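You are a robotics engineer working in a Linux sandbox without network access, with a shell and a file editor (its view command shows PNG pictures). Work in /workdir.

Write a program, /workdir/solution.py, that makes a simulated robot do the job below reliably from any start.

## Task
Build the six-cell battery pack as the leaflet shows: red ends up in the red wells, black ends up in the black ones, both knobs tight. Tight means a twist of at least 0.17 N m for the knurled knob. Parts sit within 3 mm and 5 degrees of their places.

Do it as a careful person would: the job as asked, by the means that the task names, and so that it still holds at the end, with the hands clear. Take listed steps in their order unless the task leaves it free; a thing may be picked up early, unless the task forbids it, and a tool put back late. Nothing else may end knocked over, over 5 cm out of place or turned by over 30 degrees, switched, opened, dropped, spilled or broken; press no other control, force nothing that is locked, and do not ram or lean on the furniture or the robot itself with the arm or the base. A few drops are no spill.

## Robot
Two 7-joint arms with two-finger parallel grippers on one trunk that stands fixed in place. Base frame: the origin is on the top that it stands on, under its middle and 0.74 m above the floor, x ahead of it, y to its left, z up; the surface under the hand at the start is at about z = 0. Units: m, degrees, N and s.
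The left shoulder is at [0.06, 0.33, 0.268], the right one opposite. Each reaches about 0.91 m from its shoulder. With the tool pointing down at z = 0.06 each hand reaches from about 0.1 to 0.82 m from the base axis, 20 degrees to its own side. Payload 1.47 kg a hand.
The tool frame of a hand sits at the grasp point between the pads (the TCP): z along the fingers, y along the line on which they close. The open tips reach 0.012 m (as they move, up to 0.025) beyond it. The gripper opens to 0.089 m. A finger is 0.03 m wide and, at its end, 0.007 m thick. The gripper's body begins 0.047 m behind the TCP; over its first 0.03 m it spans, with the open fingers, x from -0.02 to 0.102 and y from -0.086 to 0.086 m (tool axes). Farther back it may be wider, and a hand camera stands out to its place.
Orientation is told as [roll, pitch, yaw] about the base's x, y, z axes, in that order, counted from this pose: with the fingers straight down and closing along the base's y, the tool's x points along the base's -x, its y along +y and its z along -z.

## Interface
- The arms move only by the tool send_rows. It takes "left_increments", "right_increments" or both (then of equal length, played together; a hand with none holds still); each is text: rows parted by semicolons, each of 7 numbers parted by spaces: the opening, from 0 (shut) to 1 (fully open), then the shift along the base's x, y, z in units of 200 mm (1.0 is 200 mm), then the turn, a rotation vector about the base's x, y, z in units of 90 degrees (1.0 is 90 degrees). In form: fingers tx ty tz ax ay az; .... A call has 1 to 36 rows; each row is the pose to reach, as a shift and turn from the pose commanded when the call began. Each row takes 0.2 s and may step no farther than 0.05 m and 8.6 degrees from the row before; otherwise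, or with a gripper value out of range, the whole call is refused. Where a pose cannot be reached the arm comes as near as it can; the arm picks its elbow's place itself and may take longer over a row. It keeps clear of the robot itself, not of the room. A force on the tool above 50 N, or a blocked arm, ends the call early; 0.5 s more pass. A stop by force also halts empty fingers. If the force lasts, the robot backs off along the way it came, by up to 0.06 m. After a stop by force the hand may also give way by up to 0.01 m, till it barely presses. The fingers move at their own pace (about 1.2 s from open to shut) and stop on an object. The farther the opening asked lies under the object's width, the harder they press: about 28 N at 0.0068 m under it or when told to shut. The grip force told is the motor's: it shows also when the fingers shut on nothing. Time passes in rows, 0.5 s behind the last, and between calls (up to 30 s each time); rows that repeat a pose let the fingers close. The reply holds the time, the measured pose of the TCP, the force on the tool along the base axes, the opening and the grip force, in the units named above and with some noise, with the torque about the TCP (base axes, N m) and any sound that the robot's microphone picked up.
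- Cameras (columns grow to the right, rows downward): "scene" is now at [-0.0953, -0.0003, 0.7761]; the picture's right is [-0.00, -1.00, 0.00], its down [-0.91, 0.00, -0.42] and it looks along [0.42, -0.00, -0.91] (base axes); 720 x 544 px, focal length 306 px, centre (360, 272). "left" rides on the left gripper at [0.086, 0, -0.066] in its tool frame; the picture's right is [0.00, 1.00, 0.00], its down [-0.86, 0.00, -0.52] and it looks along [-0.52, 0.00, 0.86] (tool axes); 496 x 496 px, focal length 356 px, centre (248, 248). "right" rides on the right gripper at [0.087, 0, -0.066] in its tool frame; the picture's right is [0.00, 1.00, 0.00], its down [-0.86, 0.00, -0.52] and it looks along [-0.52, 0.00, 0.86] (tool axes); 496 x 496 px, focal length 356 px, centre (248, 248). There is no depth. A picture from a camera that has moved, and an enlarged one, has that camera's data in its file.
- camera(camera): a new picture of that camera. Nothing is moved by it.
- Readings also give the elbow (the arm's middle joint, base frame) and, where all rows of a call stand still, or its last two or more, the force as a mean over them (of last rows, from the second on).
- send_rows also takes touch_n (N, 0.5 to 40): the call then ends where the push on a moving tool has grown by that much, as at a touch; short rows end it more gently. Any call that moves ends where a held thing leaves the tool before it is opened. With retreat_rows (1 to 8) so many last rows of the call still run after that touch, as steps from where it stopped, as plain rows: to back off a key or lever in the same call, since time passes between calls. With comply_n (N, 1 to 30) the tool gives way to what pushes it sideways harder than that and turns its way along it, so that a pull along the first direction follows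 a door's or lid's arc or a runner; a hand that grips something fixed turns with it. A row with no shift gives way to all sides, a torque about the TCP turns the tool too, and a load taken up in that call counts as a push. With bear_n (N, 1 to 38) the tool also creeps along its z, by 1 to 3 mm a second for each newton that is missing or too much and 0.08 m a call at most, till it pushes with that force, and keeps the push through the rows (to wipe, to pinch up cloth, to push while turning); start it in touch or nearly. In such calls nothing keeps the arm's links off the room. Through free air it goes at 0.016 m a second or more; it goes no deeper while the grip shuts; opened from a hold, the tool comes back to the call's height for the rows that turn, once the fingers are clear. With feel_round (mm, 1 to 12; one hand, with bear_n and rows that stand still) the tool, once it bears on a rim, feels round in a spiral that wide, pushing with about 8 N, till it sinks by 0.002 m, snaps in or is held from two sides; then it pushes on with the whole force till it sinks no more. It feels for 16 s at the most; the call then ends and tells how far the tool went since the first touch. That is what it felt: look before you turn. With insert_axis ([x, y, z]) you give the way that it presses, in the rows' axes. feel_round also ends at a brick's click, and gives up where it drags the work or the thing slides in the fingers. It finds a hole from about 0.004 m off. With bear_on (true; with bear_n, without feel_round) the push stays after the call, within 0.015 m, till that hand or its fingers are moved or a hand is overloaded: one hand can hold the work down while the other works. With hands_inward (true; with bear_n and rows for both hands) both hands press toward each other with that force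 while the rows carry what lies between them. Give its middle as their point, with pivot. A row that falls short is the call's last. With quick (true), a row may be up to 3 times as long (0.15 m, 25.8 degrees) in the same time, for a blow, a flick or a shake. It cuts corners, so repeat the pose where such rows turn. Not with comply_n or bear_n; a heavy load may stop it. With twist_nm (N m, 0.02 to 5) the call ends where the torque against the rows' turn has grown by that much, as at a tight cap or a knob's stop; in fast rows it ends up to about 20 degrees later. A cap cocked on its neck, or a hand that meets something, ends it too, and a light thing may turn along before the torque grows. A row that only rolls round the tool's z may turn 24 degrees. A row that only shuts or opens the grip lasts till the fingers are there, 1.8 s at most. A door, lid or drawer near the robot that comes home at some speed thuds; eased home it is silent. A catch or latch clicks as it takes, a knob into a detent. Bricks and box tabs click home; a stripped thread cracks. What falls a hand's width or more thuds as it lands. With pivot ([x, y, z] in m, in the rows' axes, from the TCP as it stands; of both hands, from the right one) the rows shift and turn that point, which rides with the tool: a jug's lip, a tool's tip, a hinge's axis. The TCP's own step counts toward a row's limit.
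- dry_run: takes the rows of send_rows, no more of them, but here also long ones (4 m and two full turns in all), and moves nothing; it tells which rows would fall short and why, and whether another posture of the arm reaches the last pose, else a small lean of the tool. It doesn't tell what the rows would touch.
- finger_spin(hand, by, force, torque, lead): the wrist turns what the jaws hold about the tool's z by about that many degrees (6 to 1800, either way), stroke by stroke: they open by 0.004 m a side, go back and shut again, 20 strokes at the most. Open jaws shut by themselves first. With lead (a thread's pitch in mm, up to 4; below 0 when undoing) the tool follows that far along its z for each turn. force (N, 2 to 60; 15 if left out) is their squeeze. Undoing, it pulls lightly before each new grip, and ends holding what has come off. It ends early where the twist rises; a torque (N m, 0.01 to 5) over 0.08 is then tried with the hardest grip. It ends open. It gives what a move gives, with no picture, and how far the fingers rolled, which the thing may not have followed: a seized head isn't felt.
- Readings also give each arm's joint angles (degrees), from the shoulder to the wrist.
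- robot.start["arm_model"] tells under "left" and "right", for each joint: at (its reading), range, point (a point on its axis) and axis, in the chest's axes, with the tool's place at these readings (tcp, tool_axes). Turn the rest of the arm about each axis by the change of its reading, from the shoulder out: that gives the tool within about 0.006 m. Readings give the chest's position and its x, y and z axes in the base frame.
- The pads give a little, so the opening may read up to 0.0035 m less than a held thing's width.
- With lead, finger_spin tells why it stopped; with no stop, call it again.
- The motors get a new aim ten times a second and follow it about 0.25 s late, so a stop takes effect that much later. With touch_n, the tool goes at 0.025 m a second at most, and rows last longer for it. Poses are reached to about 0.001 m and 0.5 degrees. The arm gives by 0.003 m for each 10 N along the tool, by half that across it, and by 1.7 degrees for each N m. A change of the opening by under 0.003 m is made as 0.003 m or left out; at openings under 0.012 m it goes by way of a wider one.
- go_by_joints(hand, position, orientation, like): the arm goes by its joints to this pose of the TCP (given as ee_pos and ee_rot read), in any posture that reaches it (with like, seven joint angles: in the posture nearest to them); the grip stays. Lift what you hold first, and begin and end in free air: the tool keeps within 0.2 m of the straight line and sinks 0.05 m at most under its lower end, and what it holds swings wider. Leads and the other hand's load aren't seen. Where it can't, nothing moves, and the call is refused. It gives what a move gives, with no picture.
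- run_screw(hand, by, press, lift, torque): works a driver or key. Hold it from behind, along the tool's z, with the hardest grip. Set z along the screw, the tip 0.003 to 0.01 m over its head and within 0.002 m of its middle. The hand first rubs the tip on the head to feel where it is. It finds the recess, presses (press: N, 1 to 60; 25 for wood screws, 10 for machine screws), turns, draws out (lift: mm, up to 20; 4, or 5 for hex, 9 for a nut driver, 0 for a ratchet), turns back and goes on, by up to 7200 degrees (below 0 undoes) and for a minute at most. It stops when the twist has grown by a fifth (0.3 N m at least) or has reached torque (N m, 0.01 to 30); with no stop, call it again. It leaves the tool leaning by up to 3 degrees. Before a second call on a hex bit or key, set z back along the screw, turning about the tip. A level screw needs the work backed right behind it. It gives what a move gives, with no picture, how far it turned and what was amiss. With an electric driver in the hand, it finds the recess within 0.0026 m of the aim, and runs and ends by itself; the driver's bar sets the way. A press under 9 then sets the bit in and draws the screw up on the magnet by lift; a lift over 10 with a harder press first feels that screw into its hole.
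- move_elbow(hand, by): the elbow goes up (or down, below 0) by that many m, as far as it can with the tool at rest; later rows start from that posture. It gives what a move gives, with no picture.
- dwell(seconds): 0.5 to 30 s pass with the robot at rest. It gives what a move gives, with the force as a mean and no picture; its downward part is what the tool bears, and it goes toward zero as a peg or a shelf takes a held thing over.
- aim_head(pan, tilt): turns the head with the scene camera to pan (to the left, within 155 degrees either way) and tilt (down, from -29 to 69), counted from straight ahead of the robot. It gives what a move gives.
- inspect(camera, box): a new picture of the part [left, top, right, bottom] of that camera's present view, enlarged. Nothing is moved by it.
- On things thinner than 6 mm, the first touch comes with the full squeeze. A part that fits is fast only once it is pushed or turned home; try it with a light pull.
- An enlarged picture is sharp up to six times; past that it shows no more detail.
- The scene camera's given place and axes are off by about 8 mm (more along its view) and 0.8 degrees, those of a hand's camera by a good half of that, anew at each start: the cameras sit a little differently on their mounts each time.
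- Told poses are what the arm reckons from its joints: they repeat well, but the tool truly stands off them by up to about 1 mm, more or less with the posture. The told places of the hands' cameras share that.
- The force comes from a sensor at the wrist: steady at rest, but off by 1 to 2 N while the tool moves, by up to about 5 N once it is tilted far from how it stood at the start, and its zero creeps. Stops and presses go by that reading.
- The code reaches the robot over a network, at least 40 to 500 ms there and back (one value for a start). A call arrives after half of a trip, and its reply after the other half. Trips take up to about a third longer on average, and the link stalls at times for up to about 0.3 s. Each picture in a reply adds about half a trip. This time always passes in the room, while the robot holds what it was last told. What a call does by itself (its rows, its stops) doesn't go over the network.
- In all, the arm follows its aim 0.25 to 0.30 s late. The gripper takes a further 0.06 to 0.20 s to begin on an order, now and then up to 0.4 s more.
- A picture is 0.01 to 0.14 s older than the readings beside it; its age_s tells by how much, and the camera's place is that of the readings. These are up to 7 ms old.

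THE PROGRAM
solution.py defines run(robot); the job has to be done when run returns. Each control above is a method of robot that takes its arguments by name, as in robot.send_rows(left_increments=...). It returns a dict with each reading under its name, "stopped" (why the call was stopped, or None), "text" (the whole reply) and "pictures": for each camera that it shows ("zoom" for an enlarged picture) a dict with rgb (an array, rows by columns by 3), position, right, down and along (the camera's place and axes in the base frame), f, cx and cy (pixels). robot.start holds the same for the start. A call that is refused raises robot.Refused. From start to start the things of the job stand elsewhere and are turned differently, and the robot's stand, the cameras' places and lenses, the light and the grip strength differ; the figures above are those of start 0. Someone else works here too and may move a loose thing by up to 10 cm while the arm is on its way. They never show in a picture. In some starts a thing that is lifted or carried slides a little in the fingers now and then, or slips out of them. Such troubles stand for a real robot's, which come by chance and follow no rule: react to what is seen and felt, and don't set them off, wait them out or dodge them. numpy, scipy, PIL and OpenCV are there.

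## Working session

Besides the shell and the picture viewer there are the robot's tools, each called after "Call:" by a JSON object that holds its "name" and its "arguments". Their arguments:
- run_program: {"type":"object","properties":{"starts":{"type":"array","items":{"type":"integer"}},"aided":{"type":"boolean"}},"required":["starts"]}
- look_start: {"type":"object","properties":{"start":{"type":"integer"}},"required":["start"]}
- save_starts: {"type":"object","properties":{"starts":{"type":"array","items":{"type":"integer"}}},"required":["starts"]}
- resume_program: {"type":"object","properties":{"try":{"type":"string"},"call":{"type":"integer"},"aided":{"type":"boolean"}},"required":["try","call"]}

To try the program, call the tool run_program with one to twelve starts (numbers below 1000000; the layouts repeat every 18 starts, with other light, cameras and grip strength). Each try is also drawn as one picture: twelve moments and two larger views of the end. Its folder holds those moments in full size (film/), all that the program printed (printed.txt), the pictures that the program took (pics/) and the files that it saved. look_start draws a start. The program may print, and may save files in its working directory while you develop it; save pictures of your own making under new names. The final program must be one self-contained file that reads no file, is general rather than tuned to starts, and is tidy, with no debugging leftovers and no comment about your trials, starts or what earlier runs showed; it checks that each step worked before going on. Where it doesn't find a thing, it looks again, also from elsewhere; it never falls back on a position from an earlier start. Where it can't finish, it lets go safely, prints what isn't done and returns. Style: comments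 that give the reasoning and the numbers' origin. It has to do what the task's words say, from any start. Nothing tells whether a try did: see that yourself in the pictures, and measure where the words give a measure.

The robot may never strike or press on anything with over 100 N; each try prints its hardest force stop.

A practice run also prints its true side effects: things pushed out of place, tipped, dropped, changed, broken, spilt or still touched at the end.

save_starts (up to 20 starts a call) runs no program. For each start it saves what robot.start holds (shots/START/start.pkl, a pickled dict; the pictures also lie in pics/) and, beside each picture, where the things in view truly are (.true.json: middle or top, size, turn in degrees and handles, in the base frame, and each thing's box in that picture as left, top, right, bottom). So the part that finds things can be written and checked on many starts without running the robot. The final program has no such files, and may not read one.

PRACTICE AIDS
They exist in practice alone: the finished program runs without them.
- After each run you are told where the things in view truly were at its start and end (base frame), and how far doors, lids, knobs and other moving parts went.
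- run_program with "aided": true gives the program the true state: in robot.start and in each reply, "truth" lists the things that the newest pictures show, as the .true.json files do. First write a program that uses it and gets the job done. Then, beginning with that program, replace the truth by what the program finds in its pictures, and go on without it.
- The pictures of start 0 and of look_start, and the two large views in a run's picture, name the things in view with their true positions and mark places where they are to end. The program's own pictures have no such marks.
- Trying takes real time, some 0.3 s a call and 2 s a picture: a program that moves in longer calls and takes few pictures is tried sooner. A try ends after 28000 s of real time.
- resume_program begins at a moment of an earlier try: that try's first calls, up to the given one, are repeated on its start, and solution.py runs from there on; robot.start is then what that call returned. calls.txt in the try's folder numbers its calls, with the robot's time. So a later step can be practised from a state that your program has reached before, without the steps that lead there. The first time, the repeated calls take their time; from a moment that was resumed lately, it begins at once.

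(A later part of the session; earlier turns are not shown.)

```bash
cd /workdir; cat src/70_station.py src/75_handle.py
```

```text
# ---------------------------------------------------------------- moving about and looking

class Station:
    """The robot at its table: both hands, the head's camera, and what they have found."""

    def __init__(self, robot):
        self.readings = dict(robot.start)
        self.hands = [Hand(robot, side, self.readings) for side in ("left", "right")]
        self.world = None
        self.head_mount, self.head_white = np.eye(4), np.zeros(2)
        DEV.job = self  # DEV

    # -- moving

    def park(self, hand):
        if apart(hand.pose, hand.rest)[0] > 0.02:
            self.travel(hand, hand.rest)
        if hand.askew > 15 and not hand.load:
            with contextlib.suppress(Trouble):
                hand.straighten()

    def make_way(self, hand):
        """Parks the other hand, and this one too if its arm has to be straightened."""
        for other in self.hands:
            if other is not hand or hand.askew > 50 and not hand.load:
                self.park(other)

    def course(self, hand, start, joints, goal, openings, load):
        """Poses up, across and down to the goal, no higher than it takes for fingers and load to clear everything."""
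        height = hand.rest[2, 3]
        if self.world is not None:
            solids, bodies = self.world.solids(), [(gripper(*(round(o, 2) for o in openings)), np.eye(4))]
            bodies += [(bulk(load.kind), load.pose)] if load else []
            # Someone may stand a cell anywhere meanwhile: stay over a standing cell's top in any case.
            sag = min((apply(at, cloud.points) @ T[2, :3]).min() for cloud, at in bodies for T in (start, goal))
            height = BOARD + 82 * MM - sag
            while height < hand.rest[2, 3]:
                across = np.array(hand.route(start, joints, goal, height)[1])
                if all(cloud.room(across @ at, solids).min() > 10 * MM for cloud, at in bodies):
                    break
                height += 0.015
        return hand.route(start, joints, goal, height)

    def rehearse(self, hand, opening, legs):
        """Has the robot try the legs, each a goal and a load, without moving; returns the first goal out of reach."""
        poses, joints = [hand.pose], hand.read("joint angles")
        for goal, load in legs:
            up, across, down = self.course(hand, poses[-1], joints, goal, [opening], load)
            # A dry run takes 36 rows, but long ones.
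            poses += up[-1:] + across[::-(len(across) // 12 + 1)][::-1] + down[::-(len(down) // 4 + 1)][::-1]
            if not hand.reaches(poses[1:]):
                return goal
            joints = hand.chain.solve(goal)[0][0]
        return None

    def travel(self, hand, goal):
        if goal is not hand.rest:
            self.make_way(hand)
        up, across, down = self.course(hand, hand.pose, hand.read("joint angles"), goal, [hand.opening, hand.asked],
                                       hand.load)
        # Near the table the hand feels its way, which is slower.
        high = [T for T in down if T[2, 3] > CRUISE - MM and not hand.load]
        stop = hand.play(up + across + high) or hand.play(down[len(high):], touch_n=5)
        if stop:
            raise Trouble(f"the {hand.side} arm was stopped on its way: {stop}")

    # -- looking

    def head_look(self, point=None, span=0.4):
        """A picture of the head's camera, enlarged round the point if one is given."""
        call = self.hands[0].call
        if point is None:
            view = self.head = View(call("camera", camera="scene")["pictures"]["scene"], self.head_mount)
        else:
            box = zoom_box(self.head, point, span)
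            view = View(call("inspect", camera="scene", box=box)["pictures"]["zoom"], self.head_mount)
        view.white = self.head_white
        DEV.view("scene", view)  # DEV
        return view

    def vantage(self, part, hands, seen_from=()):
        """The hand and the pose for a clear look at the part, from another side than the earlier ones."""
        world = self.world
        poses = np.array([over(part.middle, yaw, slant, height) for yaw in range(0, 360, 30)
                          for slant in (15, 34) for height in (CRUISE, CRUISE + 0.06, CRUISE + 0.13)])
        eyes = (poses @ CAMERA)[:, :3, 3]
        marks = apply(part.pose, bulk(part.kind).points[::5])
        blockers = [(piece, inv(at), grow) for piece, at, grow in world.blockers(part, part.middle)]
        cost = 8 * np.linalg.norm(eyes - part.middle, axis=1)
        for k, eye in enumerate(eyes):
            hidden = [piece.hides(apply(back, eye), apply(back, marks), grow) for piece, back, grow in blockers]
            cost[k] += 8 * np.any(hidden, axis=0).mean()
            cost[k] += sum(max(0, 40 - angle(eye - part.middle, e - part.middle)) / 6 for e in seen_from)
        cost[gripper(OPEN).room(poses, world.solids()) < 10 * MM] = np.inf
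        # At these heights the open fingers (86 mm) pass the shoulders' housings (115 mm).
        cost[np.min([np.linalg.norm((poses[:, :3, 3] - p)[:, :2], axis=1) for p in world.shoulders], 0) < 0.22] = np.inf
        options = []
        for hand in hands:
            strain, q = hand.strain(poses, world)
            total = cost + strain + np.abs(q - hand.read("joint angles")).max(1) / 120
            options.append((total.min(), hand, poses[total.argmin()]))
        least, hand, goal = min(options, key=lambda option: option[0])
        if np.isinf(least):
            raise Trouble(f"no hand can look at the {part.kind.name}")
        return hand, goal

    def find_kit(self):
        for hand in self.hands:
            self.park(hand)
        for pan in (None, 0, 30, -30):
            if pan is not None:
                self.hands[0].call("aim_head", pan=pan, tilt=62)
            board = find_board(self.head_look())
            if board is not None:
                carrier, score = find_carrier(self.head_look(board[:3, 3], 0.25), levelled(board, DECK))
                DEV.log("kit", DEV.P(board), DEV.P(carrier), score)  # DEV
                if score > 0.6:
                    self.world = World(levelled(carrier, DECK), [hand.chain.shoulder for hand in self.hands])
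                    return
        raise Trouble("the kit's board and carrier were not found")

    def true_hand(self, hand, first):
        """Finds how the hand's camera sits on its mount, from its own fingers and the carrier."""
        world, carrier_views, finger_views = self.world, [], []
        outward = heading(world.carrier[:3, 3] - hand.chain.shoulder)
        for yaw, height in ((80, 0.16), (0, 0.21), (-80, 0.16)):
            self.travel(hand, over(world.carrier[:3, 3], outward + yaw * hand.out, 28, height))
            carrier_views.append(hand.look(world.carrier[:3, 3], 0.17))
        # Over the light table the black fingers stand out best.
        self.park(hand)
        for opening, span in ((40 * MM, 0.1), (OPEN, 0.2)):
            hand.fingers(opening)
            view = hand.look(hand.pose[:3, 3], span)
            view.fingers = []
            finger_views.append((view, finger_shape(hand.opening)))
        tries = [true_camera(pose(None, z * Z), world.carrier, finger_views, [], (9, 6, 4, 2.5, 1.5))
                 for z in (-9 * MM, 0, 9 * MM)]
        mount = max(tries, key=lambda t: t[2])[0]
        carrier_views[-1].pose = carrier_views[-1].told @ mount
        carrier = find_carrier(carrier_views[-1], world.carrier)[0]
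        mount, carrier, score = true_camera(mount, carrier, finger_views, carrier_views, (5, 3, 2, 1.2, 0.8))
        DEV.log("mount", hand.side, mount[:3, 3] / MM, np.degrees(rotvec(mount[:3, :3])), DEV.P(carrier), score)  # DEV
        if score < 0.6:
            raise Trouble(f"the {hand.side} camera could not be trued")
        if first:
            world.board = world.carrier = levelled(carrier, DECK)
            self.red_wells = red_wells(carrier_views[1], carrier)
        # Each arm's reckoning is off by a millimetre or so: count both from where the carrier stands.
        hand.mount, hand.white = mount, white_of(carrier_views[1], carrier)
        hand.bias = hand.bias + world.carrier[:3, 3] - carrier[:3, 3]
        hand.offset[:3] += world.carrier[:3, 3] - carrier[:3, 3]

    def true_head(self):
        """Sets the head's camera right by the board and the carrier, whose place the hands have measured."""
        board = self.world.board
        views = [self.head_look(apply(board, (x, 0.03, 0))) for x in (-0.17, 0.17)]
        near = find_carrier(self.head_look(board[:3, 3], 0.25), board)[0]
        seen, score = fit(BOARD_SHAPE + CARRIER, near, views, (8, 5, 3, 2, 1.5), (0.02, 0.02, 0.02, 1, 1, 2), 5)
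        DEV.log("head", DEV.P(seen), score)  # DEV
        if score > 0.5:
            self.head_white = white_of(views[0], seen)
            self.head.pose = board @ inv(seen) @ self.head.pose
            self.head_mount = inv(self.head.told) @ self.head.pose

    def survey(self, span=0.44):
        """Finds the loose parts afresh with the head's camera, the arms out of its way."""
        for hand in self.hands:
            self.park(hand)
        world = self.world
        world.loose = [part for part in world.loose if world.over_pack(part.middle)]  # too hidden to find again
        depth = world.board[0, 3] + 0.14  # from the robot to the leaflets
        for x in sorted(np.arange(-0.27, span, 0.27) if span < 0.5 else np.arange(-0.54, span, 0.27), key=abs):
            spot(self.head_look(np.append(depth / 2 + 0.03, apply(world.board, (x, 0, -0.02))[1:]), depth), world, span)
        DEV.log("survey", *[p.kind.name[:2] + DEV.P(p.pose) for p in world.loose])  # DEV

    def look_round(self, part, span):
        """Two pictures of the part from different sides, by the hand that sees it best."""
        hands, views = self.hands, []
        for _ in range(2):
            hand, goal = self.vantage(part, hands, [view.eye for view in views])
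            hands, hand.asked = [hand], OPEN
            self.travel(hand, goal)
            views.append(hand.look(part.middle, span))
        return views

    def search(self, kind):
        """Looks for a part that the head's camera does not show: farther out, then from above with the hands."""
        world = self.world

        def found():
            return any(part.kind is kind for part in world.loose)

        self.survey()
        if not found():
            self.survey(0.8)
        for x, y in itertools.product((0, -0.2, 0.2, -0.4, 0.4), (0.1, -0.08)):
            if found():
                return
            place = Part(GRID, world.board @ pose(None, (x, y, BOARD - DECK)))
            with contextlib.suppress(Trouble):
                for view in self.look_round(place, 1.0):
                    spot(view, world, 0.8)

    def examine(self, part):
        """Measures a part from two sides with a hand's camera; looks over its neighbours too."""
        world, views = self.world, self.look_round(part, max(0.15, part.kind.size + 0.06))
        found = identify(part.kind, [Sighting(view, world, part) for view in views], part.middle, 0.018, world, part)
        if part in world.loose:
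            world.loose.remove(part)
        if found is None:
            raise Trouble(f"the {part.kind.name} is not where it was seen")
        DEV.log("examined", part.kind.name, DEV.P(found.pose), "%.2f" % found.score, "was", DEV.P(part.pose))  # DEV
        world.loose.append(found)
        for other in world.loose[:-1]:
            if all(view.inside(view.project(other.middle), 40) for view in views):
                better = identify(other.kind, [Sighting(view, world, other) for view in views], other.middle, 0.012,
                                  world, other)
                other.pose = (better or other).pose
        return found


def over(point, yaw, slant, height):
    """The upright tool pose at that height from which the camera sees the point `slant` degrees off plumb."""
    R = upright(yaw)
    back = (height - CAMERA[2, 3] - point[2]) * np.tan(np.radians(slant)) - CAMERA[0, 3]
    return pose(R, (*(point + back * R[:, 0])[:2], height))
# ---------------------------------------------------------------- taking and putting

CREEP = 0.005  # m/s: the arm stops 0.25 s late and gives 0.3 mm per N, so a touch at this speed ends 4 N harder
# Offsets at which a part that does not go in is tried again, the nearest first: mm along x and y, and degrees.
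SEARCH = sorted(itertools.product(range(-2, 3), range(-2, 3), (0, -0.5, 0.5)),
                key=lambda s: np.hypot(s[0], s[1]) + 2.4 * abs(s[2]))
TIGHT, TIGHT_ENOUGH = 0.25, 0.2  # N m: the task asks for 0.17, and the wrist's sensor is off by a few hundredths
LEAD = 0.8 * MM  # M5
ON_PACK = (4, 3, 2, 1), (0.5 * MM, 0.5 * MM, 5 * MM, 2, 2, 2)  # for confirm(): wells and studs fix all but the height


class Handler(Station):
    """Takes parts, measures them in the fingers, and puts them down."""

    def __init__(self, robot):
        super().__init__(robot)
        self.pushed = []  # where a part lay, and which way it was pushed

    def confirm(self, hand, part, reaches, firm):
        """The part where one more picture shows it, close to where it should be; None if it is not there."""
        view = hand.look(part.middle, part.kind.size + 0.05)
        view.blockers = self.world.blockers(part, part.middle)
        T, score = fit(part.kind.shape, part.pose, [view], reaches, firm)
        DEV.log("confirm", DEV.D(T, part.pose), "%.2f" % score)  # DEV
        return Part(part.kind, T, score) if score > SURE else None

    def pick(self, part, grip):
        hand, kind = grip.hand, part.kind
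        hand.asked = grip.opening
        self.travel(hand, shifted(part.pose @ grip.tool, grip.way_out))
        # A last look from here: the part may have been moved, and the arm errs here as it will at the grip.
        lean = 1e-3 if np.abs(part.pose[2, :3]).max() > 0.9999 else 1
        seen = self.confirm(hand, part, (3, 2, 1.2, 0.8), (3 * MM, 3 * MM, 0.3 * MM, lean, lean, 2))
        if seen is None or apart(seen.pose, part.pose)[0] > 4 * MM:
            raise Trouble(f"the {kind.name} has moved")
        goal = seen.pose @ grip.tool
        hand.settle(shifted(goal, grip.way_out))
        hover = hand.pose
        if not hand.feel(-grip.way_out, 0.015, 3.5):
            hand.settle(goal, tip_reach(grip.width) * Z, 0.02)
            hand.fingers(0)
        # The pads give by up to 3.5 mm.
        if hand.asked or not -4.5 * MM < hand.opening - grip.width < 2 * MM:
            hand.fingers(grip.opening)
            hand.go(hover, 0.04)
            hand.missed.append(goal)
            raise Trouble(f"the fingers did not close on the {kind.name}")
        self.world.loose.remove(part)
        # Closing has drawn the part to the middle and squared it to the pads.
        held = inv(hand.pose) @ seen.pose
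        R = swing(held[:3, :3] @ grip.tool[:3, 1], Y) @ held[:3, :3]
        hand.load, hand.width = Part(kind, pose(R, held[:3, 3] * [1, 0, 1])), grip.width
        hand.shift(grip.way_out)
        self.weigh_up(hand)

    def weigh_up(self, hand):
        """Measures where the held part sits in the fingers, and whether it has slid since the last look."""
        load = hand.load
        view = hand.look(apply(hand.pose, load.middle), load.kind.size + 0.04).seen_from_tool()
        # The pads fix the part along their y, and about their x and z; it can only slide between them.
        T, score = fit(load.kind.shape, load.pose, [view], (1.5, 1, 0.7), (0.7 * MM, 0.2 * MM, 0.3 * MM, 0.3, 0.7, 0.3))
        tries = [fit(load.kind.shape, shifted(load.pose, view.down * by * MM), [view], (4, 3, 2, 1.2, 0.7),
                     (1.5 * MM, 0.2 * MM, 3 * MM, 0.3, 6, 0.3)) for by in (0, 4, 8)]
        slid, better = max(tries, key=lambda t: t[1])
        DEV.held(load, T, score, slid, better)  # DEV
        if better > score + 0.1:
            T, score = slid, better
        if score < SURE or not hand.holds():
            raise Trouble(f"the {load.kind.name} does not sit in the fingers as it should")
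        load.pose = T

    def let_go(self, hand, gap):
        """Opens the fingers by that much and draws them clear; returns the part, which is then a loose one."""
        part = Part(hand.load.kind, hand.pose @ hand.load.pose)
        hand.fingers(hand.width + gap)
        hand.load = None
        self.world.loose.append(part)
        hand.shift(way_clear(hand.pose[None], hand.width, part)[0], 0.03)
        return part

    def set_down(self, hand, target):
        """Lowers the held part from over the target till it touches the board, and leaves it there."""
        hand.settle(shifted(target @ inv(hand.load.pose), 15 * MM * Z))
        hand.feel(-20 * MM * Z, CREEP, 2.5)
        DEV.log("set down at", DEV.D(hand.pose @ hand.load.pose, target))  # DEV
        self.let_go(hand, 2 * LET_GO)

    def carry(self, hand, target, height):
        """Brings the held part to that height over the target, and sees how it sits in the fingers there."""
        self.travel(hand, shifted(target @ inv(hand.load.pose), height * Z))
        self.weigh_up(hand)

    def sight_pack(self, hand):
        """The carrier's pose as this arm, in this posture, reckons it."""
        world = self.world
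        view = hand.look(world.carrier[:3, 3] + (world.top - DECK) / 2 * Z, 0.17)
        view.blockers = world.blockers(CARRIER, world.carrier[:3, 3]) + view.held
        T, score = fit(CARRIER, world.carrier, [view], (2.5, 1.5, 1, 0.7), (2 * MM, 2 * MM, 0.3 * MM, 0.01, 0.01, 1))
        DEV.log("carrier", DEV.D(T, world.carrier), "%.2f" % score)  # DEV
        return T if score > SURE else world.carrier

    def line_up(self, hand, seat, target):
        """Brings the held part to 3 mm over the mouth of its seat; returns the tool's pose with the part seated."""
        world, kind, load = self.world, seat.kind, hand.load
        entry = max(seat.mouth, world.top - target[2, 3] + kind.half[2] if kind is CELL else 0)
        end = -seat.up * kind.half[2] * Z  # the end that goes in first
        self.carry(hand, target, entry + 10 * MM)
        if entry > seat.mouth + 10 * MM:  # it passes between other cells, 4 mm from each
            hand.settle(shifted(target @ inv(load.pose), (entry + 5 * MM) * Z), apply(load.pose, end))
            if hand.feel((seat.mouth + 3 * MM - entry) * Z, 0.02, 3.5):
                raise Trouble(f"the {kind.name} met something above its place")
            self.weigh_up(hand)
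        goal = self.sight_pack(hand) @ inv(world.carrier) @ target @ inv(load.pose)
        hand.settle(shifted(goal, (seat.mouth + 3 * MM) * Z), apply(load.pose, end), 0.02)
        DEV.log("miss", (apply(hand.pose @ load.pose, end) - apply(goal @ load.pose, end))[:2] / MM, DEV.D(hand.pose, goal))  # DEV
        return goal

    def insert(self, hand, seat, target):
        """Lowers the held part into its seat, as far as the fingers have room; feels for the way where it catches."""
        goal = self.line_up(hand, seat, target)
        short = release_height(seat.kind, (target @ inv(hand.load.pose))[None], hand.width, self.world.solids())[0][0]
        first, free = hand.pose, hand.force
        at, untried = SEARCH[0], [s for s in SEARCH[1:] if not (seat.kind.round and s[2])]
        for _ in range(24):
            hand.feel((goal[2, 3] + (short or -3 * MM) - hand.pose[2, 3]) * Z, CREEP)
            DEV.log("peck", at, "short %d left %.1f" % (short / MM, (hand.pose[2, 3] - goal[2, 3]) / MM), DEV.D(hand.pose, first))  # DEV
            if hand.pose[2, 3] - goal[2, 3] < short + min(2.5 * MM, seat.mouth / 2):
                return
            # Press with about 6 N: a chamfer then leads the part in, or at least tells which way to go.
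            hand.shift(-2 * MM * Z, CREEP)
            push = hand.force - free
            DEV.log("press", push, np.array(hand.read("moment")) * 100)  # DEV
            if push[2] > 2.5:
                hint = (*np.add(at[:2], np.round(unit(push[:2]))), at[2])
                at = untried.pop(untried.index(hint) if np.hypot(*push[:2]) > 0.8 and hint in untried else 0)
                hand.shift(4 * MM * Z, 0.02)
                hand.go(pose(turn(Z, at[2]) @ first[:3, :3], (*first[:2, 3] + np.array(at[:2]) * MM, hand.pose[2, 3])))
        raise Trouble(f"the {seat.kind.name} does not go in")

    def start_thread(self, hand, seat, target):
        """Sets the held knob on its stud and turns it till a light pull shows that the thread has taken."""
        self.line_up(hand, seat, target)
        first = hand.pose
        for at in [s for s in SEARCH if not s[2]][:9]:
            hand.settle(shifted(first, np.array(at) * MM), speed=0.02)
            above, free = hand.pose, hand.force
            if not hand.feel(-8 * MM * Z, CREEP):
                raise Trouble("the knob missed its stud")
            hand.shift(-1 * MM * Z, CREEP)
            DEV.log("stud", at, DEV.D(hand.pose @ hand.load.pose, target), hand.force - free)  # DEV
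            angles = np.arange(7, min(300, hand.chain.wind(hand.read("joint angles")[6]) - 15), 7)
            turns = [hand.load.pose @ pose(turn(Z, -a)) @ inv(hand.load.pose) for a in angles]
            if hand.play([hand.pose @ T for T in turns]):
                raise Trouble("the knob jams on its stud")
            DEV.log("turned", angles[-1], hand.force - free)  # DEV
            # Each millimetre pulls with about 3 N more; twice that would lift the pack's end.
            for _ in range(5):
                hand.shift(MM * Z, CREEP)
                DEV.log("pull", free[2] - hand.force[2])  # DEV
                if free[2] - hand.force[2] > 2:
                    hand.shift(-MM * Z, CREEP)
                    return
            hand.play([above @ T for T in turns[::-1]])
        raise Trouble("the knob's thread does not take")

    def screw_on(self, hand, seat, target):
        """Screws the held knob onto its stud; returns it as a loose part, still to be checked."""
        self.start_thread(hand, seat, target)
        knob, hand.load = Part(KNOB, hand.pose @ hand.load.pose), None
        self.world.loose.append(knob)
        self.run_down(hand, knob.middle)
        hand.shift(20 * MM * Z)
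        return knob

    def run_down(self, hand, axis):
        """Spins the knob between the fingers till it is tight; `axis` is a point on its stud."""
        slips = []
        for _ in range(10):  # it has six turns to go
            stop = hand.call("finger_spin", hand=hand.side, by=720, force=20, torque=TIGHT, lead=LEAD / MM)["stopped"]
            hand.asked = hand.opening
            if stop:
                # Weak fingers slip round the knob before TIGHT is reached; the reply tells at what twist.
                slips += [float(twist) for twist in re.findall(r"about (\d+\.\d+) N m", stop)]
                if "rose to the torque" in stop or len(slips) > 1 and max(slips) >= TIGHT_ENOUGH:
                    return
                if not 0 < len(slips) < 3:
                    raise Trouble(f"the knob could not be turned: {stop}")
            # The strokes leave the tool leaning by a degree or so.
            hand.settle(pose(upright(heading(hand.pose[:3, 0])), (*axis[:2], hand.pose[2, 3])), speed=0.02)
        raise Trouble("the knob does not get tight")

    def tighten(self, knob):
        """Takes a knob that is already on its stud and runs it down."""
        world = self.world
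        plans = takeable(grips(knob, 1, True), knob, self.hands, world)
        if not plans:
            raise Trouble("the knob on the stud cannot be reached")
        grip = plans[0]
        hand, hand.asked = grip.hand, grip.opening
        self.travel(hand, shifted(knob.pose @ grip.tool, grip.way_out))
        seen = self.confirm(hand, knob, *ON_PACK)
        if seen is None:
            raise Trouble("the knob is not on its stud")
        hand.settle(shifted(levelled(seen.pose, seen.middle[2]) @ grip.tool, grip.way_out))
        if hand.feel(-grip.way_out, 0.015, 3.5):
            raise Trouble("a finger met something beside the knob")
        self.run_down(hand, seen.middle)
        hand.shift(grip.way_out)

    def nudge(self, part):
        """Pushes a part that the fingers cannot get round; a push that did not move it is not tried twice."""
        for hand, tool, slide in pushes(part, self.hands, self.world)[:150]:
            push = np.append(part.middle, 20 * MM * unit(slide))
            if any(np.linalg.norm(push - done) < 8 * MM for done in self.pushed) or alike(tool[None], hand.missed):
                continue
            self.make_way(hand)
            if self.rehearse(hand, 0, [(tool, None), (shifted(tool, slide), None)]) is None:
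                break
            hand.missed.append(tool)
        else:
            self.pushed.clear()
            raise Trouble(f"the {part.kind.name} cannot be taken where it lies")
        self.pushed.append(push)
        hand.asked = 0
        self.travel(hand, shifted(tool, 20 * MM * Z))
        hand.settle(shifted(tool, 20 * MM * Z))
        if not hand.feel(-20 * MM * Z, CREEP):
            hand.feel(slide, 0.01, 10)
            DEV.log("nudged", slide / MM, hand.force)  # DEV
            hand.shift(-3 * MM * unit(slide))
        hand.shift(25 * MM * Z)
        self.survey()
```

```bash
cd /workdir; cat src/80_job.py src/60_find.py
```

```text
# ---------------------------------------------------------------- the job

class Job(Handler):
    """Builds the pack step by step, checks each part, and starts afresh from a look after any trouble."""

    def __init__(self, robot):
        super().__init__(robot)
        self.steps = []
        self.tight = False
        self.in_work = None  # the part last chosen
        self.vexing = []     # places where a part gave trouble; others are tried first

    def leaflet(self):
        """The leaflet's steps in its order, each a list of seats. Heights in mm over the carrier's top face."""
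        cells = [[Seat(f"the cell in well {k + 1}", CELL, WELLS[k], 13, 22, flip=not red)
                  for k in range(6) if self.red_wells[k] == red] for red in (True, False)]
        return cells + [[Seat("the grid", GRID, (0, 0), 44.5, 38)],
                        [Seat(f"bridge {k + 1}", BRIDGE, ((k - 1) * PITCH, 0), 54.5, 3) for k in range(3)],
                        [Seat("the cover", COVER, (0, 0), 65.5, 15)],
                        [Seat(f"knob {k + 1}", KNOB, POSTS[k], 77, 5) for k in range(2)]]

    def choose(self, seat):
        """The loose part to see to next: one left on the pack, else the one that lies most as the seat wants it."""
        world = self.world
        if not any(part.kind is seat.kind for part in world.loose):
            self.search(seat.kind)
        parts = [part for part in world.loose if part.kind is seat.kind]
        if not parts:
            raise Trouble(f"no {seat.kind.name} was found")
        return max(parts, key=lambda part: 9 * world.over_pack(part.middle) + seat.up * part.pose[2, 2]
                   - 0.5 * sum(np.linalg.norm(part.middle - place) < 0.02 for place in self.vexing))

    def in_reach(self, plans, part):
        """The first of the planned grips that the robot itself says it can carry out."""
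        known = {hand: len(hand.missed) for hand in self.hands}
        for grip in plans:
            hand, stops = grip.hand, np.array([part.pose @ grip.tool, grip.target @ grip.tool])
            if not alike(stops, hand.missed[known[hand]:]).any():
                self.make_way(hand)
                miss = self.rehearse(hand, grip.opening, zip(stops, (None, Part(part.kind, inv(grip.tool)))))
                if miss is None:
                    return grip
                hand.missed.append(miss)
        return None

    def accept(self, part, seats):
        """Counts the part as built in if it sits in one of the seats."""
        for seat in seats:
            if seat.holds(part, self.world.carrier):
                self.world.loose.remove(part)
                self.world.built.append(part)
                seat.part = part
                for hand in self.hands:
                    hand.missed.clear()
                DEV.log("DONE", seat.name, DEV.P(inv(self.world.carrier) @ part.pose))  # DEV
                return True
        return False

    def advance(self, seats):
        """Moves one part: into the first of these empty seats, or to where it can be taken for that."""
        world, seat = self.world, seats[0]
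        self.in_work = self.choose(seat)
        part = self.examine(self.in_work)
        if self.accept(part, seats):
            return
        if part.kind is KNOB and part.tilt < 8 and any(
                apart(part.pose, world.carrier @ s.pose)[0] < s.mouth + 2 * MM for s in seats):
            self.tighten(part)
            return
        grip = self.in_reach(straight_in(part, seat, self.hands, world), part)
        if grip is None:
            self.stage(part, seat)
            return
        DEV.log("DIRECT", DEV.G(grip, part))  # DEV
        hand = grip.hand
        self.pick(part, grip)
        if seat.kind is KNOB:
            part = self.screw_on(hand, seat, grip.target)
        else:
            self.insert(hand, seat, grip.target)
            part = self.let_go(hand, LET_GO)
        part.pose = grip.target
        seen = self.confirm(hand, part, *ON_PACK)
        if seen:
            part.pose = seen.pose
            self.accept(part, seats)

    def stage(self, part, seat):
        """Sets a part that cannot go straight in down on the board, better turned or with more room round it."""
        # As a last resort the hand feels its way down where a leaflet may stand.
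        plans = (by_way_of_board(part, seat, self.hands, self.world, leeway) for leeway in (0, LEEWAY))
        grip = self.in_reach(itertools.chain.from_iterable(plans), part)
        if grip is None:
            # What an arm reaches depends on the posture it comes from, so next time every grip gets a new chance.
            for hand in self.hands:
                hand.missed.clear()
            self.nudge(part)
            return
        DEV.log("STAGE", DEV.G(grip, part))  # DEV
        self.pick(part, grip)
        self.carry(grip.hand, grip.target, 15 * MM)
        self.set_down(grip.hand, grip.target)

    def review(self, seats):
        """Looks at the pack from two sides; a part that is not in its seat counts as a loose one again."""
        world = self.world
        views = self.look_round(Part(GRID, shifted(world.carrier, (world.top - DECK) * Z)), 0.17)
        for seat in [seat for seat in seats if seat.part]:
            part = seat.part
            for view in views:
                view.blockers = world.blockers(part, part.middle)
            part.pose, score = fit(part.kind.shape, part.pose, views, (3, 2, 1.5, 1), (3 * MM,) * 3 + (3,) * 3)
            DEV.log("review", seat.name, DEV.P(inv(world.carrier) @ part.pose), "%.2f" % score)  # DEV
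            if score < SURE or not seat.holds(part, world.carrier):
                world.built.remove(part)
                world.loose.append(part)
                seat.part = None

    def free_hands(self):
        """Sets down what a hand still holds."""
        for hand in self.hands:
            if hand.holds():
                grip = Grip(inv(hand.load.pose), hand.width, 0)
                grip.hand, R = hand, (hand.pose @ hand.load.pose)[:3, :3]
                k = np.abs(R[2]).argmax()
                for R in (swing(R[:, k], np.sign(R[2, k]) * Z) @ R, R):
                    cost, target = free_spot(hand.load.kind, R, grip, self.world)
                    if np.isfinite(cost):
                        self.travel(hand, shifted(target @ grip.tool, 15 * MM * Z))
                        self.set_down(hand, target)
                        break
                else:
                    raise Trouble(f"there is no room to set the {hand.load.kind.name} down")
            hand.load = None

    def recover(self, seats):
        """Frees the hands after a trouble and looks over the table again."""
        world = self.world
        if self.in_work:
            self.vexing.append(self.in_work.middle)
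        fell_in = any(hand.load and not hand.holds() and world.over_pack(hand.pose[:3, 3]) for hand in self.hands)
        self.free_hands()
        self.survey()
        if fell_in and not any(world.over_pack(part.middle) for part in world.loose):
            world.loose.append(Part(seats[0].kind, world.carrier @ seats[0].pose))

    def do_step(self, step):
        upset = False
        self.survey()
        # A part may take a push, two turns by way of the board and its insertion; the rest is for troubles.
        for _ in range(6 * len(step) + 12):
            seats = [seat for seat in step if seat.part is None]
            try:
                if upset:
                    self.recover(seats)
                    upset = False
                if seats:
                    self.advance(seats)
                    continue
                self.review(step)
                if all(seat.part for seat in step):
                    return
            except Trouble as trouble:
                print(f"Trying again: {trouble}.")
                DEV.trouble(trouble)  # DEV
                upset = True
        raise Trouble(f"a {step[0].kind.name} could not be put in")

    def build(self):
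        retry(self.find_kit)
        for hand in self.hands:
            retry(self.true_hand, hand, hand is self.hands[0])
        retry(self.true_head)
        self.steps = self.leaflet()
        for step in self.steps:
            self.do_step(step)
        # Tightening one knob takes load off the other, so each is tried once more.
        for seat in self.steps[-1]:
            retry(self.tighten, seat.part)
        self.tight = True
        DEV.end(self)  # DEV

    def finish(self):
        """Leaves the hands empty and clear, and tells what is not done."""
        for action in (self.free_hands, *(functools.partial(self.park, hand) for hand in self.hands)):
            try:
                retry(action)
            except Trouble as trouble:
                print(f"While clearing the hands: {trouble}.")
        missing = [seat.name for step in self.steps for seat in step if seat.part is None]
        if self.tight and not missing:
            print("The pack is built and both knobs are tight.")
        else:
            print("Not done:", ", ".join(missing) or ("the last check of the knobs" if self.steps else "the whole pack"))


def retry(action, *arguments):
    """Tries the action up to three times."""
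    for _ in range(2):
        try:
            return action(*arguments)
        except Trouble as trouble:
            print(f"Trying again: {trouble}.")
            DEV.trouble(trouble)  # DEV
    return action(*arguments)


def run(robot):
    job = Job(robot)
    try:
        job.build()
    except Trouble as trouble:
        print(f"Stopped: {trouble}.")
        DEV.log("GAVE UP", trouble)  # DEV
    job.finish()
# ---------------------------------------------------------------- finding the parts

SURE = 0.5  # a true part scores 0.7 or more, a wrong guess under 0.4


def fill(mask, uv, value=1):
    cv2.fillConvexPoly(mask, cv2.convexHull(np.round(uv * 8).astype(np.int32)), value, shift=3)


def painted(shape, T, view, scale, corner, size):
    """The shape as the view would show it: each pixel holds its piece's number plus one."""
    eye, out = apply(inv(T), view.eye), np.zeros(size[::-1], np.uint8)
    # The pieces are stacked along the part's z, so that gives the order in which they hide each other.
    for k in sorted(range(len(shape)), key=lambda k: shape[k].middle[2] * np.sign(eye[2])):
        piece = shape[k]
        if piece.facing is None or (eye - piece.middle) @ piece.facing > 0:
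            fill(out, (view.project(apply(T, piece.points)) + 0.5) * scale - 0.5 - corner, k + 1)
    return out


class Sighting:
    """A view's evidence for each colour: 1 where it shows, below 0 where not, 0 where a known thing explains it."""

    def __init__(self, view, world, but=None):
        self.view = view
        self.evidence = {tint: np.where(mask, 1, -0.7).astype(np.float32) for tint, mask in view.paints().items()}
        for piece, T, _ in view.fingers:
            self.explain(piece.points, T, self.evidence)
        self.explain(CARRIER[2].points, world.carrier, ["gold"])
        self.explain(CARRIER[1].points, world.carrier, ["red", "dark"])
        for part in world.built + world.loose:
            if part is not but:
                self.account(part)

    def explain(self, points, T, tints):
        world = apply(T, points)
        if ((world - self.view.eye) @ self.view.pose[:3, 2]).min() > 0.01:
            mask = np.zeros(self.view.size[::-1], np.uint8)
            fill(mask, self.view.project(world))
            width = 2 * int(1.5 * self.view.per_mm(world.mean(0))) + 3
            mask = cv2.dilate(mask, np.ones((width, width), np.uint8)) > 0
            for tint in tints:
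                self.evidence[tint][mask] = 0

    def account(self, part):
        self.explain(part.kind.points, part.pose, {p.tint for p in part.kind.shape} & set(self.evidence))

    def matcher(self, kind, near, slack):
        """A function that slides a stance's picture about the point: it gives the best line of sight and its merit."""
        view = self.view
        tints = sorted({piece.tint for piece in kind.shape} & set(self.evidence))
        per_mm = view.per_mm(near)
        scale = min(1.0, 44 * MM / kind.size / per_mm)
        half, play = (int(np.ceil(v / MM * per_mm * scale)) + 2 for v in (0.62 * kind.size, slack))
        middle = np.round((view.project(near) + 0.5) * scale - 0.5)
        small = [cv2.resize(self.evidence[t], None, fx=scale, fy=scale, interpolation=cv2.INTER_AREA) for t in tints]
        shift = np.column_stack([np.eye(2), half + play - middle])
        window = cv2.warpAffine(np.dstack(small), shift, (2 * (half + play) + 1,) * 2)
        # Marks that are only shades (holes, bare metal) say nothing about colour.
        table = np.array([[0] * len(tints)] + [[t == p.tint and (p.facing is None or t != "dark") for t in tints]
                                               for p in kind.shape], np.float32)

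        def match(R):
            stamp = table[painted(kind.shape, pose(R, near), view, scale, middle - half, (2 * half + 1,) * 2)]
            _, merit, _, at = cv2.minMaxLoc(cv2.matchTemplate(window, stamp, cv2.TM_CCORR))
            return unit(view.ray(view.project(near) + (np.array(at) - play) / scale)), merit / (per_mm * scale) ** 2

        return match

    def agreement(self, kind, T):
        """How much of the part's main body (mm^2) has its colour, and how much of it should show."""
        view, main = self.view, kind.shape[0]
        rows, columns = np.nonzero(painted(kind.shape, T, view, 1, 0, view.size) == 1)
        stride = len(rows) // 500 + 1
        rows, columns = rows[::stride], columns[::stride]
        rays = view.ray(np.column_stack([columns, rows]))
        depth = main.crossing(apply(inv(T), view.eye), rays @ T[:3, :3], 0.5 * MM)[0]
        evidence = self.evidence[main.tint][rows, columns][view.sees(view.eye + rays * depth[:, None])]
        return np.array([(evidence > 0).sum(), (evidence != 0).sum()]) * stride / view.per_mm(T[:3, 3]) ** 2


def identify(kind, sightings, near, slack, world, but=None, floor=None):
    """The part of that kind near the point, by its likeliest stances fitted to the edges; None if there is none."""
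    views = [sighting.view for sighting in sightings]
    matchers = [sighting.matcher(kind, near, slack) for sighting in sightings]
    guesses = []
    for R in kind.stances:
        rays, merits = zip(*(match(R) for match in matchers))
        # Lines of sight are good to about 1 mm; the height at which the part would rest, to about 6 mm.
        across = [np.eye(3) - np.outer(ray, ray) for ray in rays]
        H, g = sum(across) + np.diag([0, 0, 1 / 36]), sum(A @ view.eye for A, view in zip(across, views))
        p = np.linalg.solve(H, g + Z * (BOARD + kind.depth(R)) / 36)
        lowest = apply(pose(R, p), kind.points[np.argmin(kind.points @ R[2])])
        level = np.abs(R[2]).max() > 0.98
        under = floor or world.floor(p if level else lowest)
        p = np.linalg.solve(H, g + Z * (under + kind.depth(R)) / 36)
        miss = sum(np.linalg.norm(A @ (p - view.eye)) for A, view in zip(across, views))
        # One view cannot tell a lean from its mirror image; in doubt, a part lies level.
        guesses.append((sum(merits) * (1.08 if level else 1) / (1 + (miss / (12 * MM)) ** 2), pose(R, p)))
    guesses.sort(key=lambda guess: -guess[0])
    for view in views:
        view.blockers = world.blockers(but, near)
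    most, best = guesses[0][0], None
    guesses = [(merit, T) for merit, T in guesses[:5] if merit > max(40, 0.8 * most)]
    for merit, T in guesses + ([(max(most, 40), but.pose)] if but else []):
        firm = (0.01, 0.01, 0.003, 6, 6, 15) if len(views) == 1 else (0.01, 0.01, 0.01, 20, 20, 20)
        T, score = fit(kind.shape, T, views, (4, 3, 2, 1.5, 1), firm, 3 if len(views) == 1 else 6)
        coloured, shown = np.sum([sighting.agreement(kind, T) for sighting in sightings], 0)
        score *= min(1, coloured / max(0.65 * shown, 1))
        # Better a guess that explains much of the picture than one that fits a corner of it.
        worth = score * np.sqrt(coloured * merit)
        if coloured > 60 and (best is None or worth > best[0]):
            best = (worth, Part(kind, T, score))
    DEV.guess(kind, near, best and best[1])  # DEV
    if best is None or best[1].score < SURE:
        return None
    return laid_flat(face_up(best[1], views), views)


def face_up(part, views):
    """Tells a knob's two faces apart: only its underside has a dark hole, 5 mm wide."""
    if part.kind is KNOB:
        view, side = max(itertools.product(views, (1, -1)),
                         key=lambda o: o[1] * unit(o[0].eye - part.middle) @ part.pose[:3, 2])
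        middle, face = (view.colours(view.project(apply(part.pose, lathe([(r, 6.5 * side) for r in radii]) * MM))).sum(1)
                        for radii in ((0.6, 1.3), (3.9, 4.4, 9)))
        DEV.hole(np.median(middle) / np.median(face))  # DEV
        if (np.median(middle) < 0.7 * np.median(face)) == (side > 0):
            part.pose = part.pose @ pose(turn(X, 180))
    return part


def laid_flat(part, views):
    """A part that seems nearly level most likely is level: fit it again, knowing that."""
    R = part.pose[:3, :3]
    k = np.abs(R[2]).argmax()
    lean = angle(R[:, k], np.sign(R[2, k]) * Z)
    if lean < 15 and (k == 2 or not part.kind.round):
        level = pose(swing(R[:, k], np.sign(R[2, k]) * Z) @ R, part.middle)
        T, score = fit(part.kind.shape, level, views, (1.5, 1), (0.01, 0.01, 0.002, 1e-3, 1e-3, 10))
        if score > part.score - (15 - lean) / 120:
            part.pose, part.score = T, max(score, part.score)
    return part


def spot(view, world, span):
    """Adds the parts that the view shows within `span` to either side of the carrier and that are not yet known."""
    sighting = Sighting(view, world)
    per_mm = view.per_mm(view.on_level(view.size / 2, BOARD))
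    for kind in KINDS:
        evidence = sighting.evidence[kind.shape[0].tint]
        untried = np.ones(evidence.shape, bool)
        while sum(part.kind is kind for part in world.built) < kind.count:
            width = 2 * int((1.5 if kind.size < 0.1 else 1) * per_mm) + 1
            mask = cv2.morphologyEx(((evidence > 0) & untried).astype(np.uint8), cv2.MORPH_OPEN,
                                    np.ones((width, width), np.uint8))
            _, labels, stats, middles = cv2.connectedComponentsWithStats(mask)
            least = (70 if kind.size < 0.1 else 700) * per_mm ** 2
            whole = (stats[:, :2] > 2).all(1) & (stats[:, :2] + stats[:, 2:4] < view.size - 2).all(1)
            blobs = [k for k in np.argsort(-stats[:, 4]) if k and whole[k] and stats[k, 4] > least
                     and view.ray(middles[k])[2] < -0.3 and world.within(view.on_level(middles[k], 0.05), span)]
            if not blobs:
                break
            k = blobs[0]
            slack = min(0.06, 0.3 * stats[k, 2:4].max() / per_mm * MM + 0.2 * kind.size)
            floors = [None] + [world.top] * world.over_pack(view.on_level(middles[k], world.top + 0.01))
            found = [identify(kind, [sighting], view.on_level(middles[k], (floor or 0) + 0.025), slack, world,
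                              floor=floor) for floor in floors]
            found = [part for part in found if part and world.within(part.middle, span)
                     and all(other.solid().distance(part.middle) > 3 * MM for other in world.all(kind))]
            if found:
                world.loose.append(max(found, key=lambda part: part.score))
                sighting.account(world.loose[-1])
            else:
                untried[labels == k] = False
        # The kit holds only so many of each: the poorest fits beyond that number are something else.
        spare = len(world.all(kind)) - kind.count
        for part in sorted((p for p in world.loose if p.kind is kind), key=lambda p: p.score)[:max(spare, 0)]:
            world.loose.remove(part)
```

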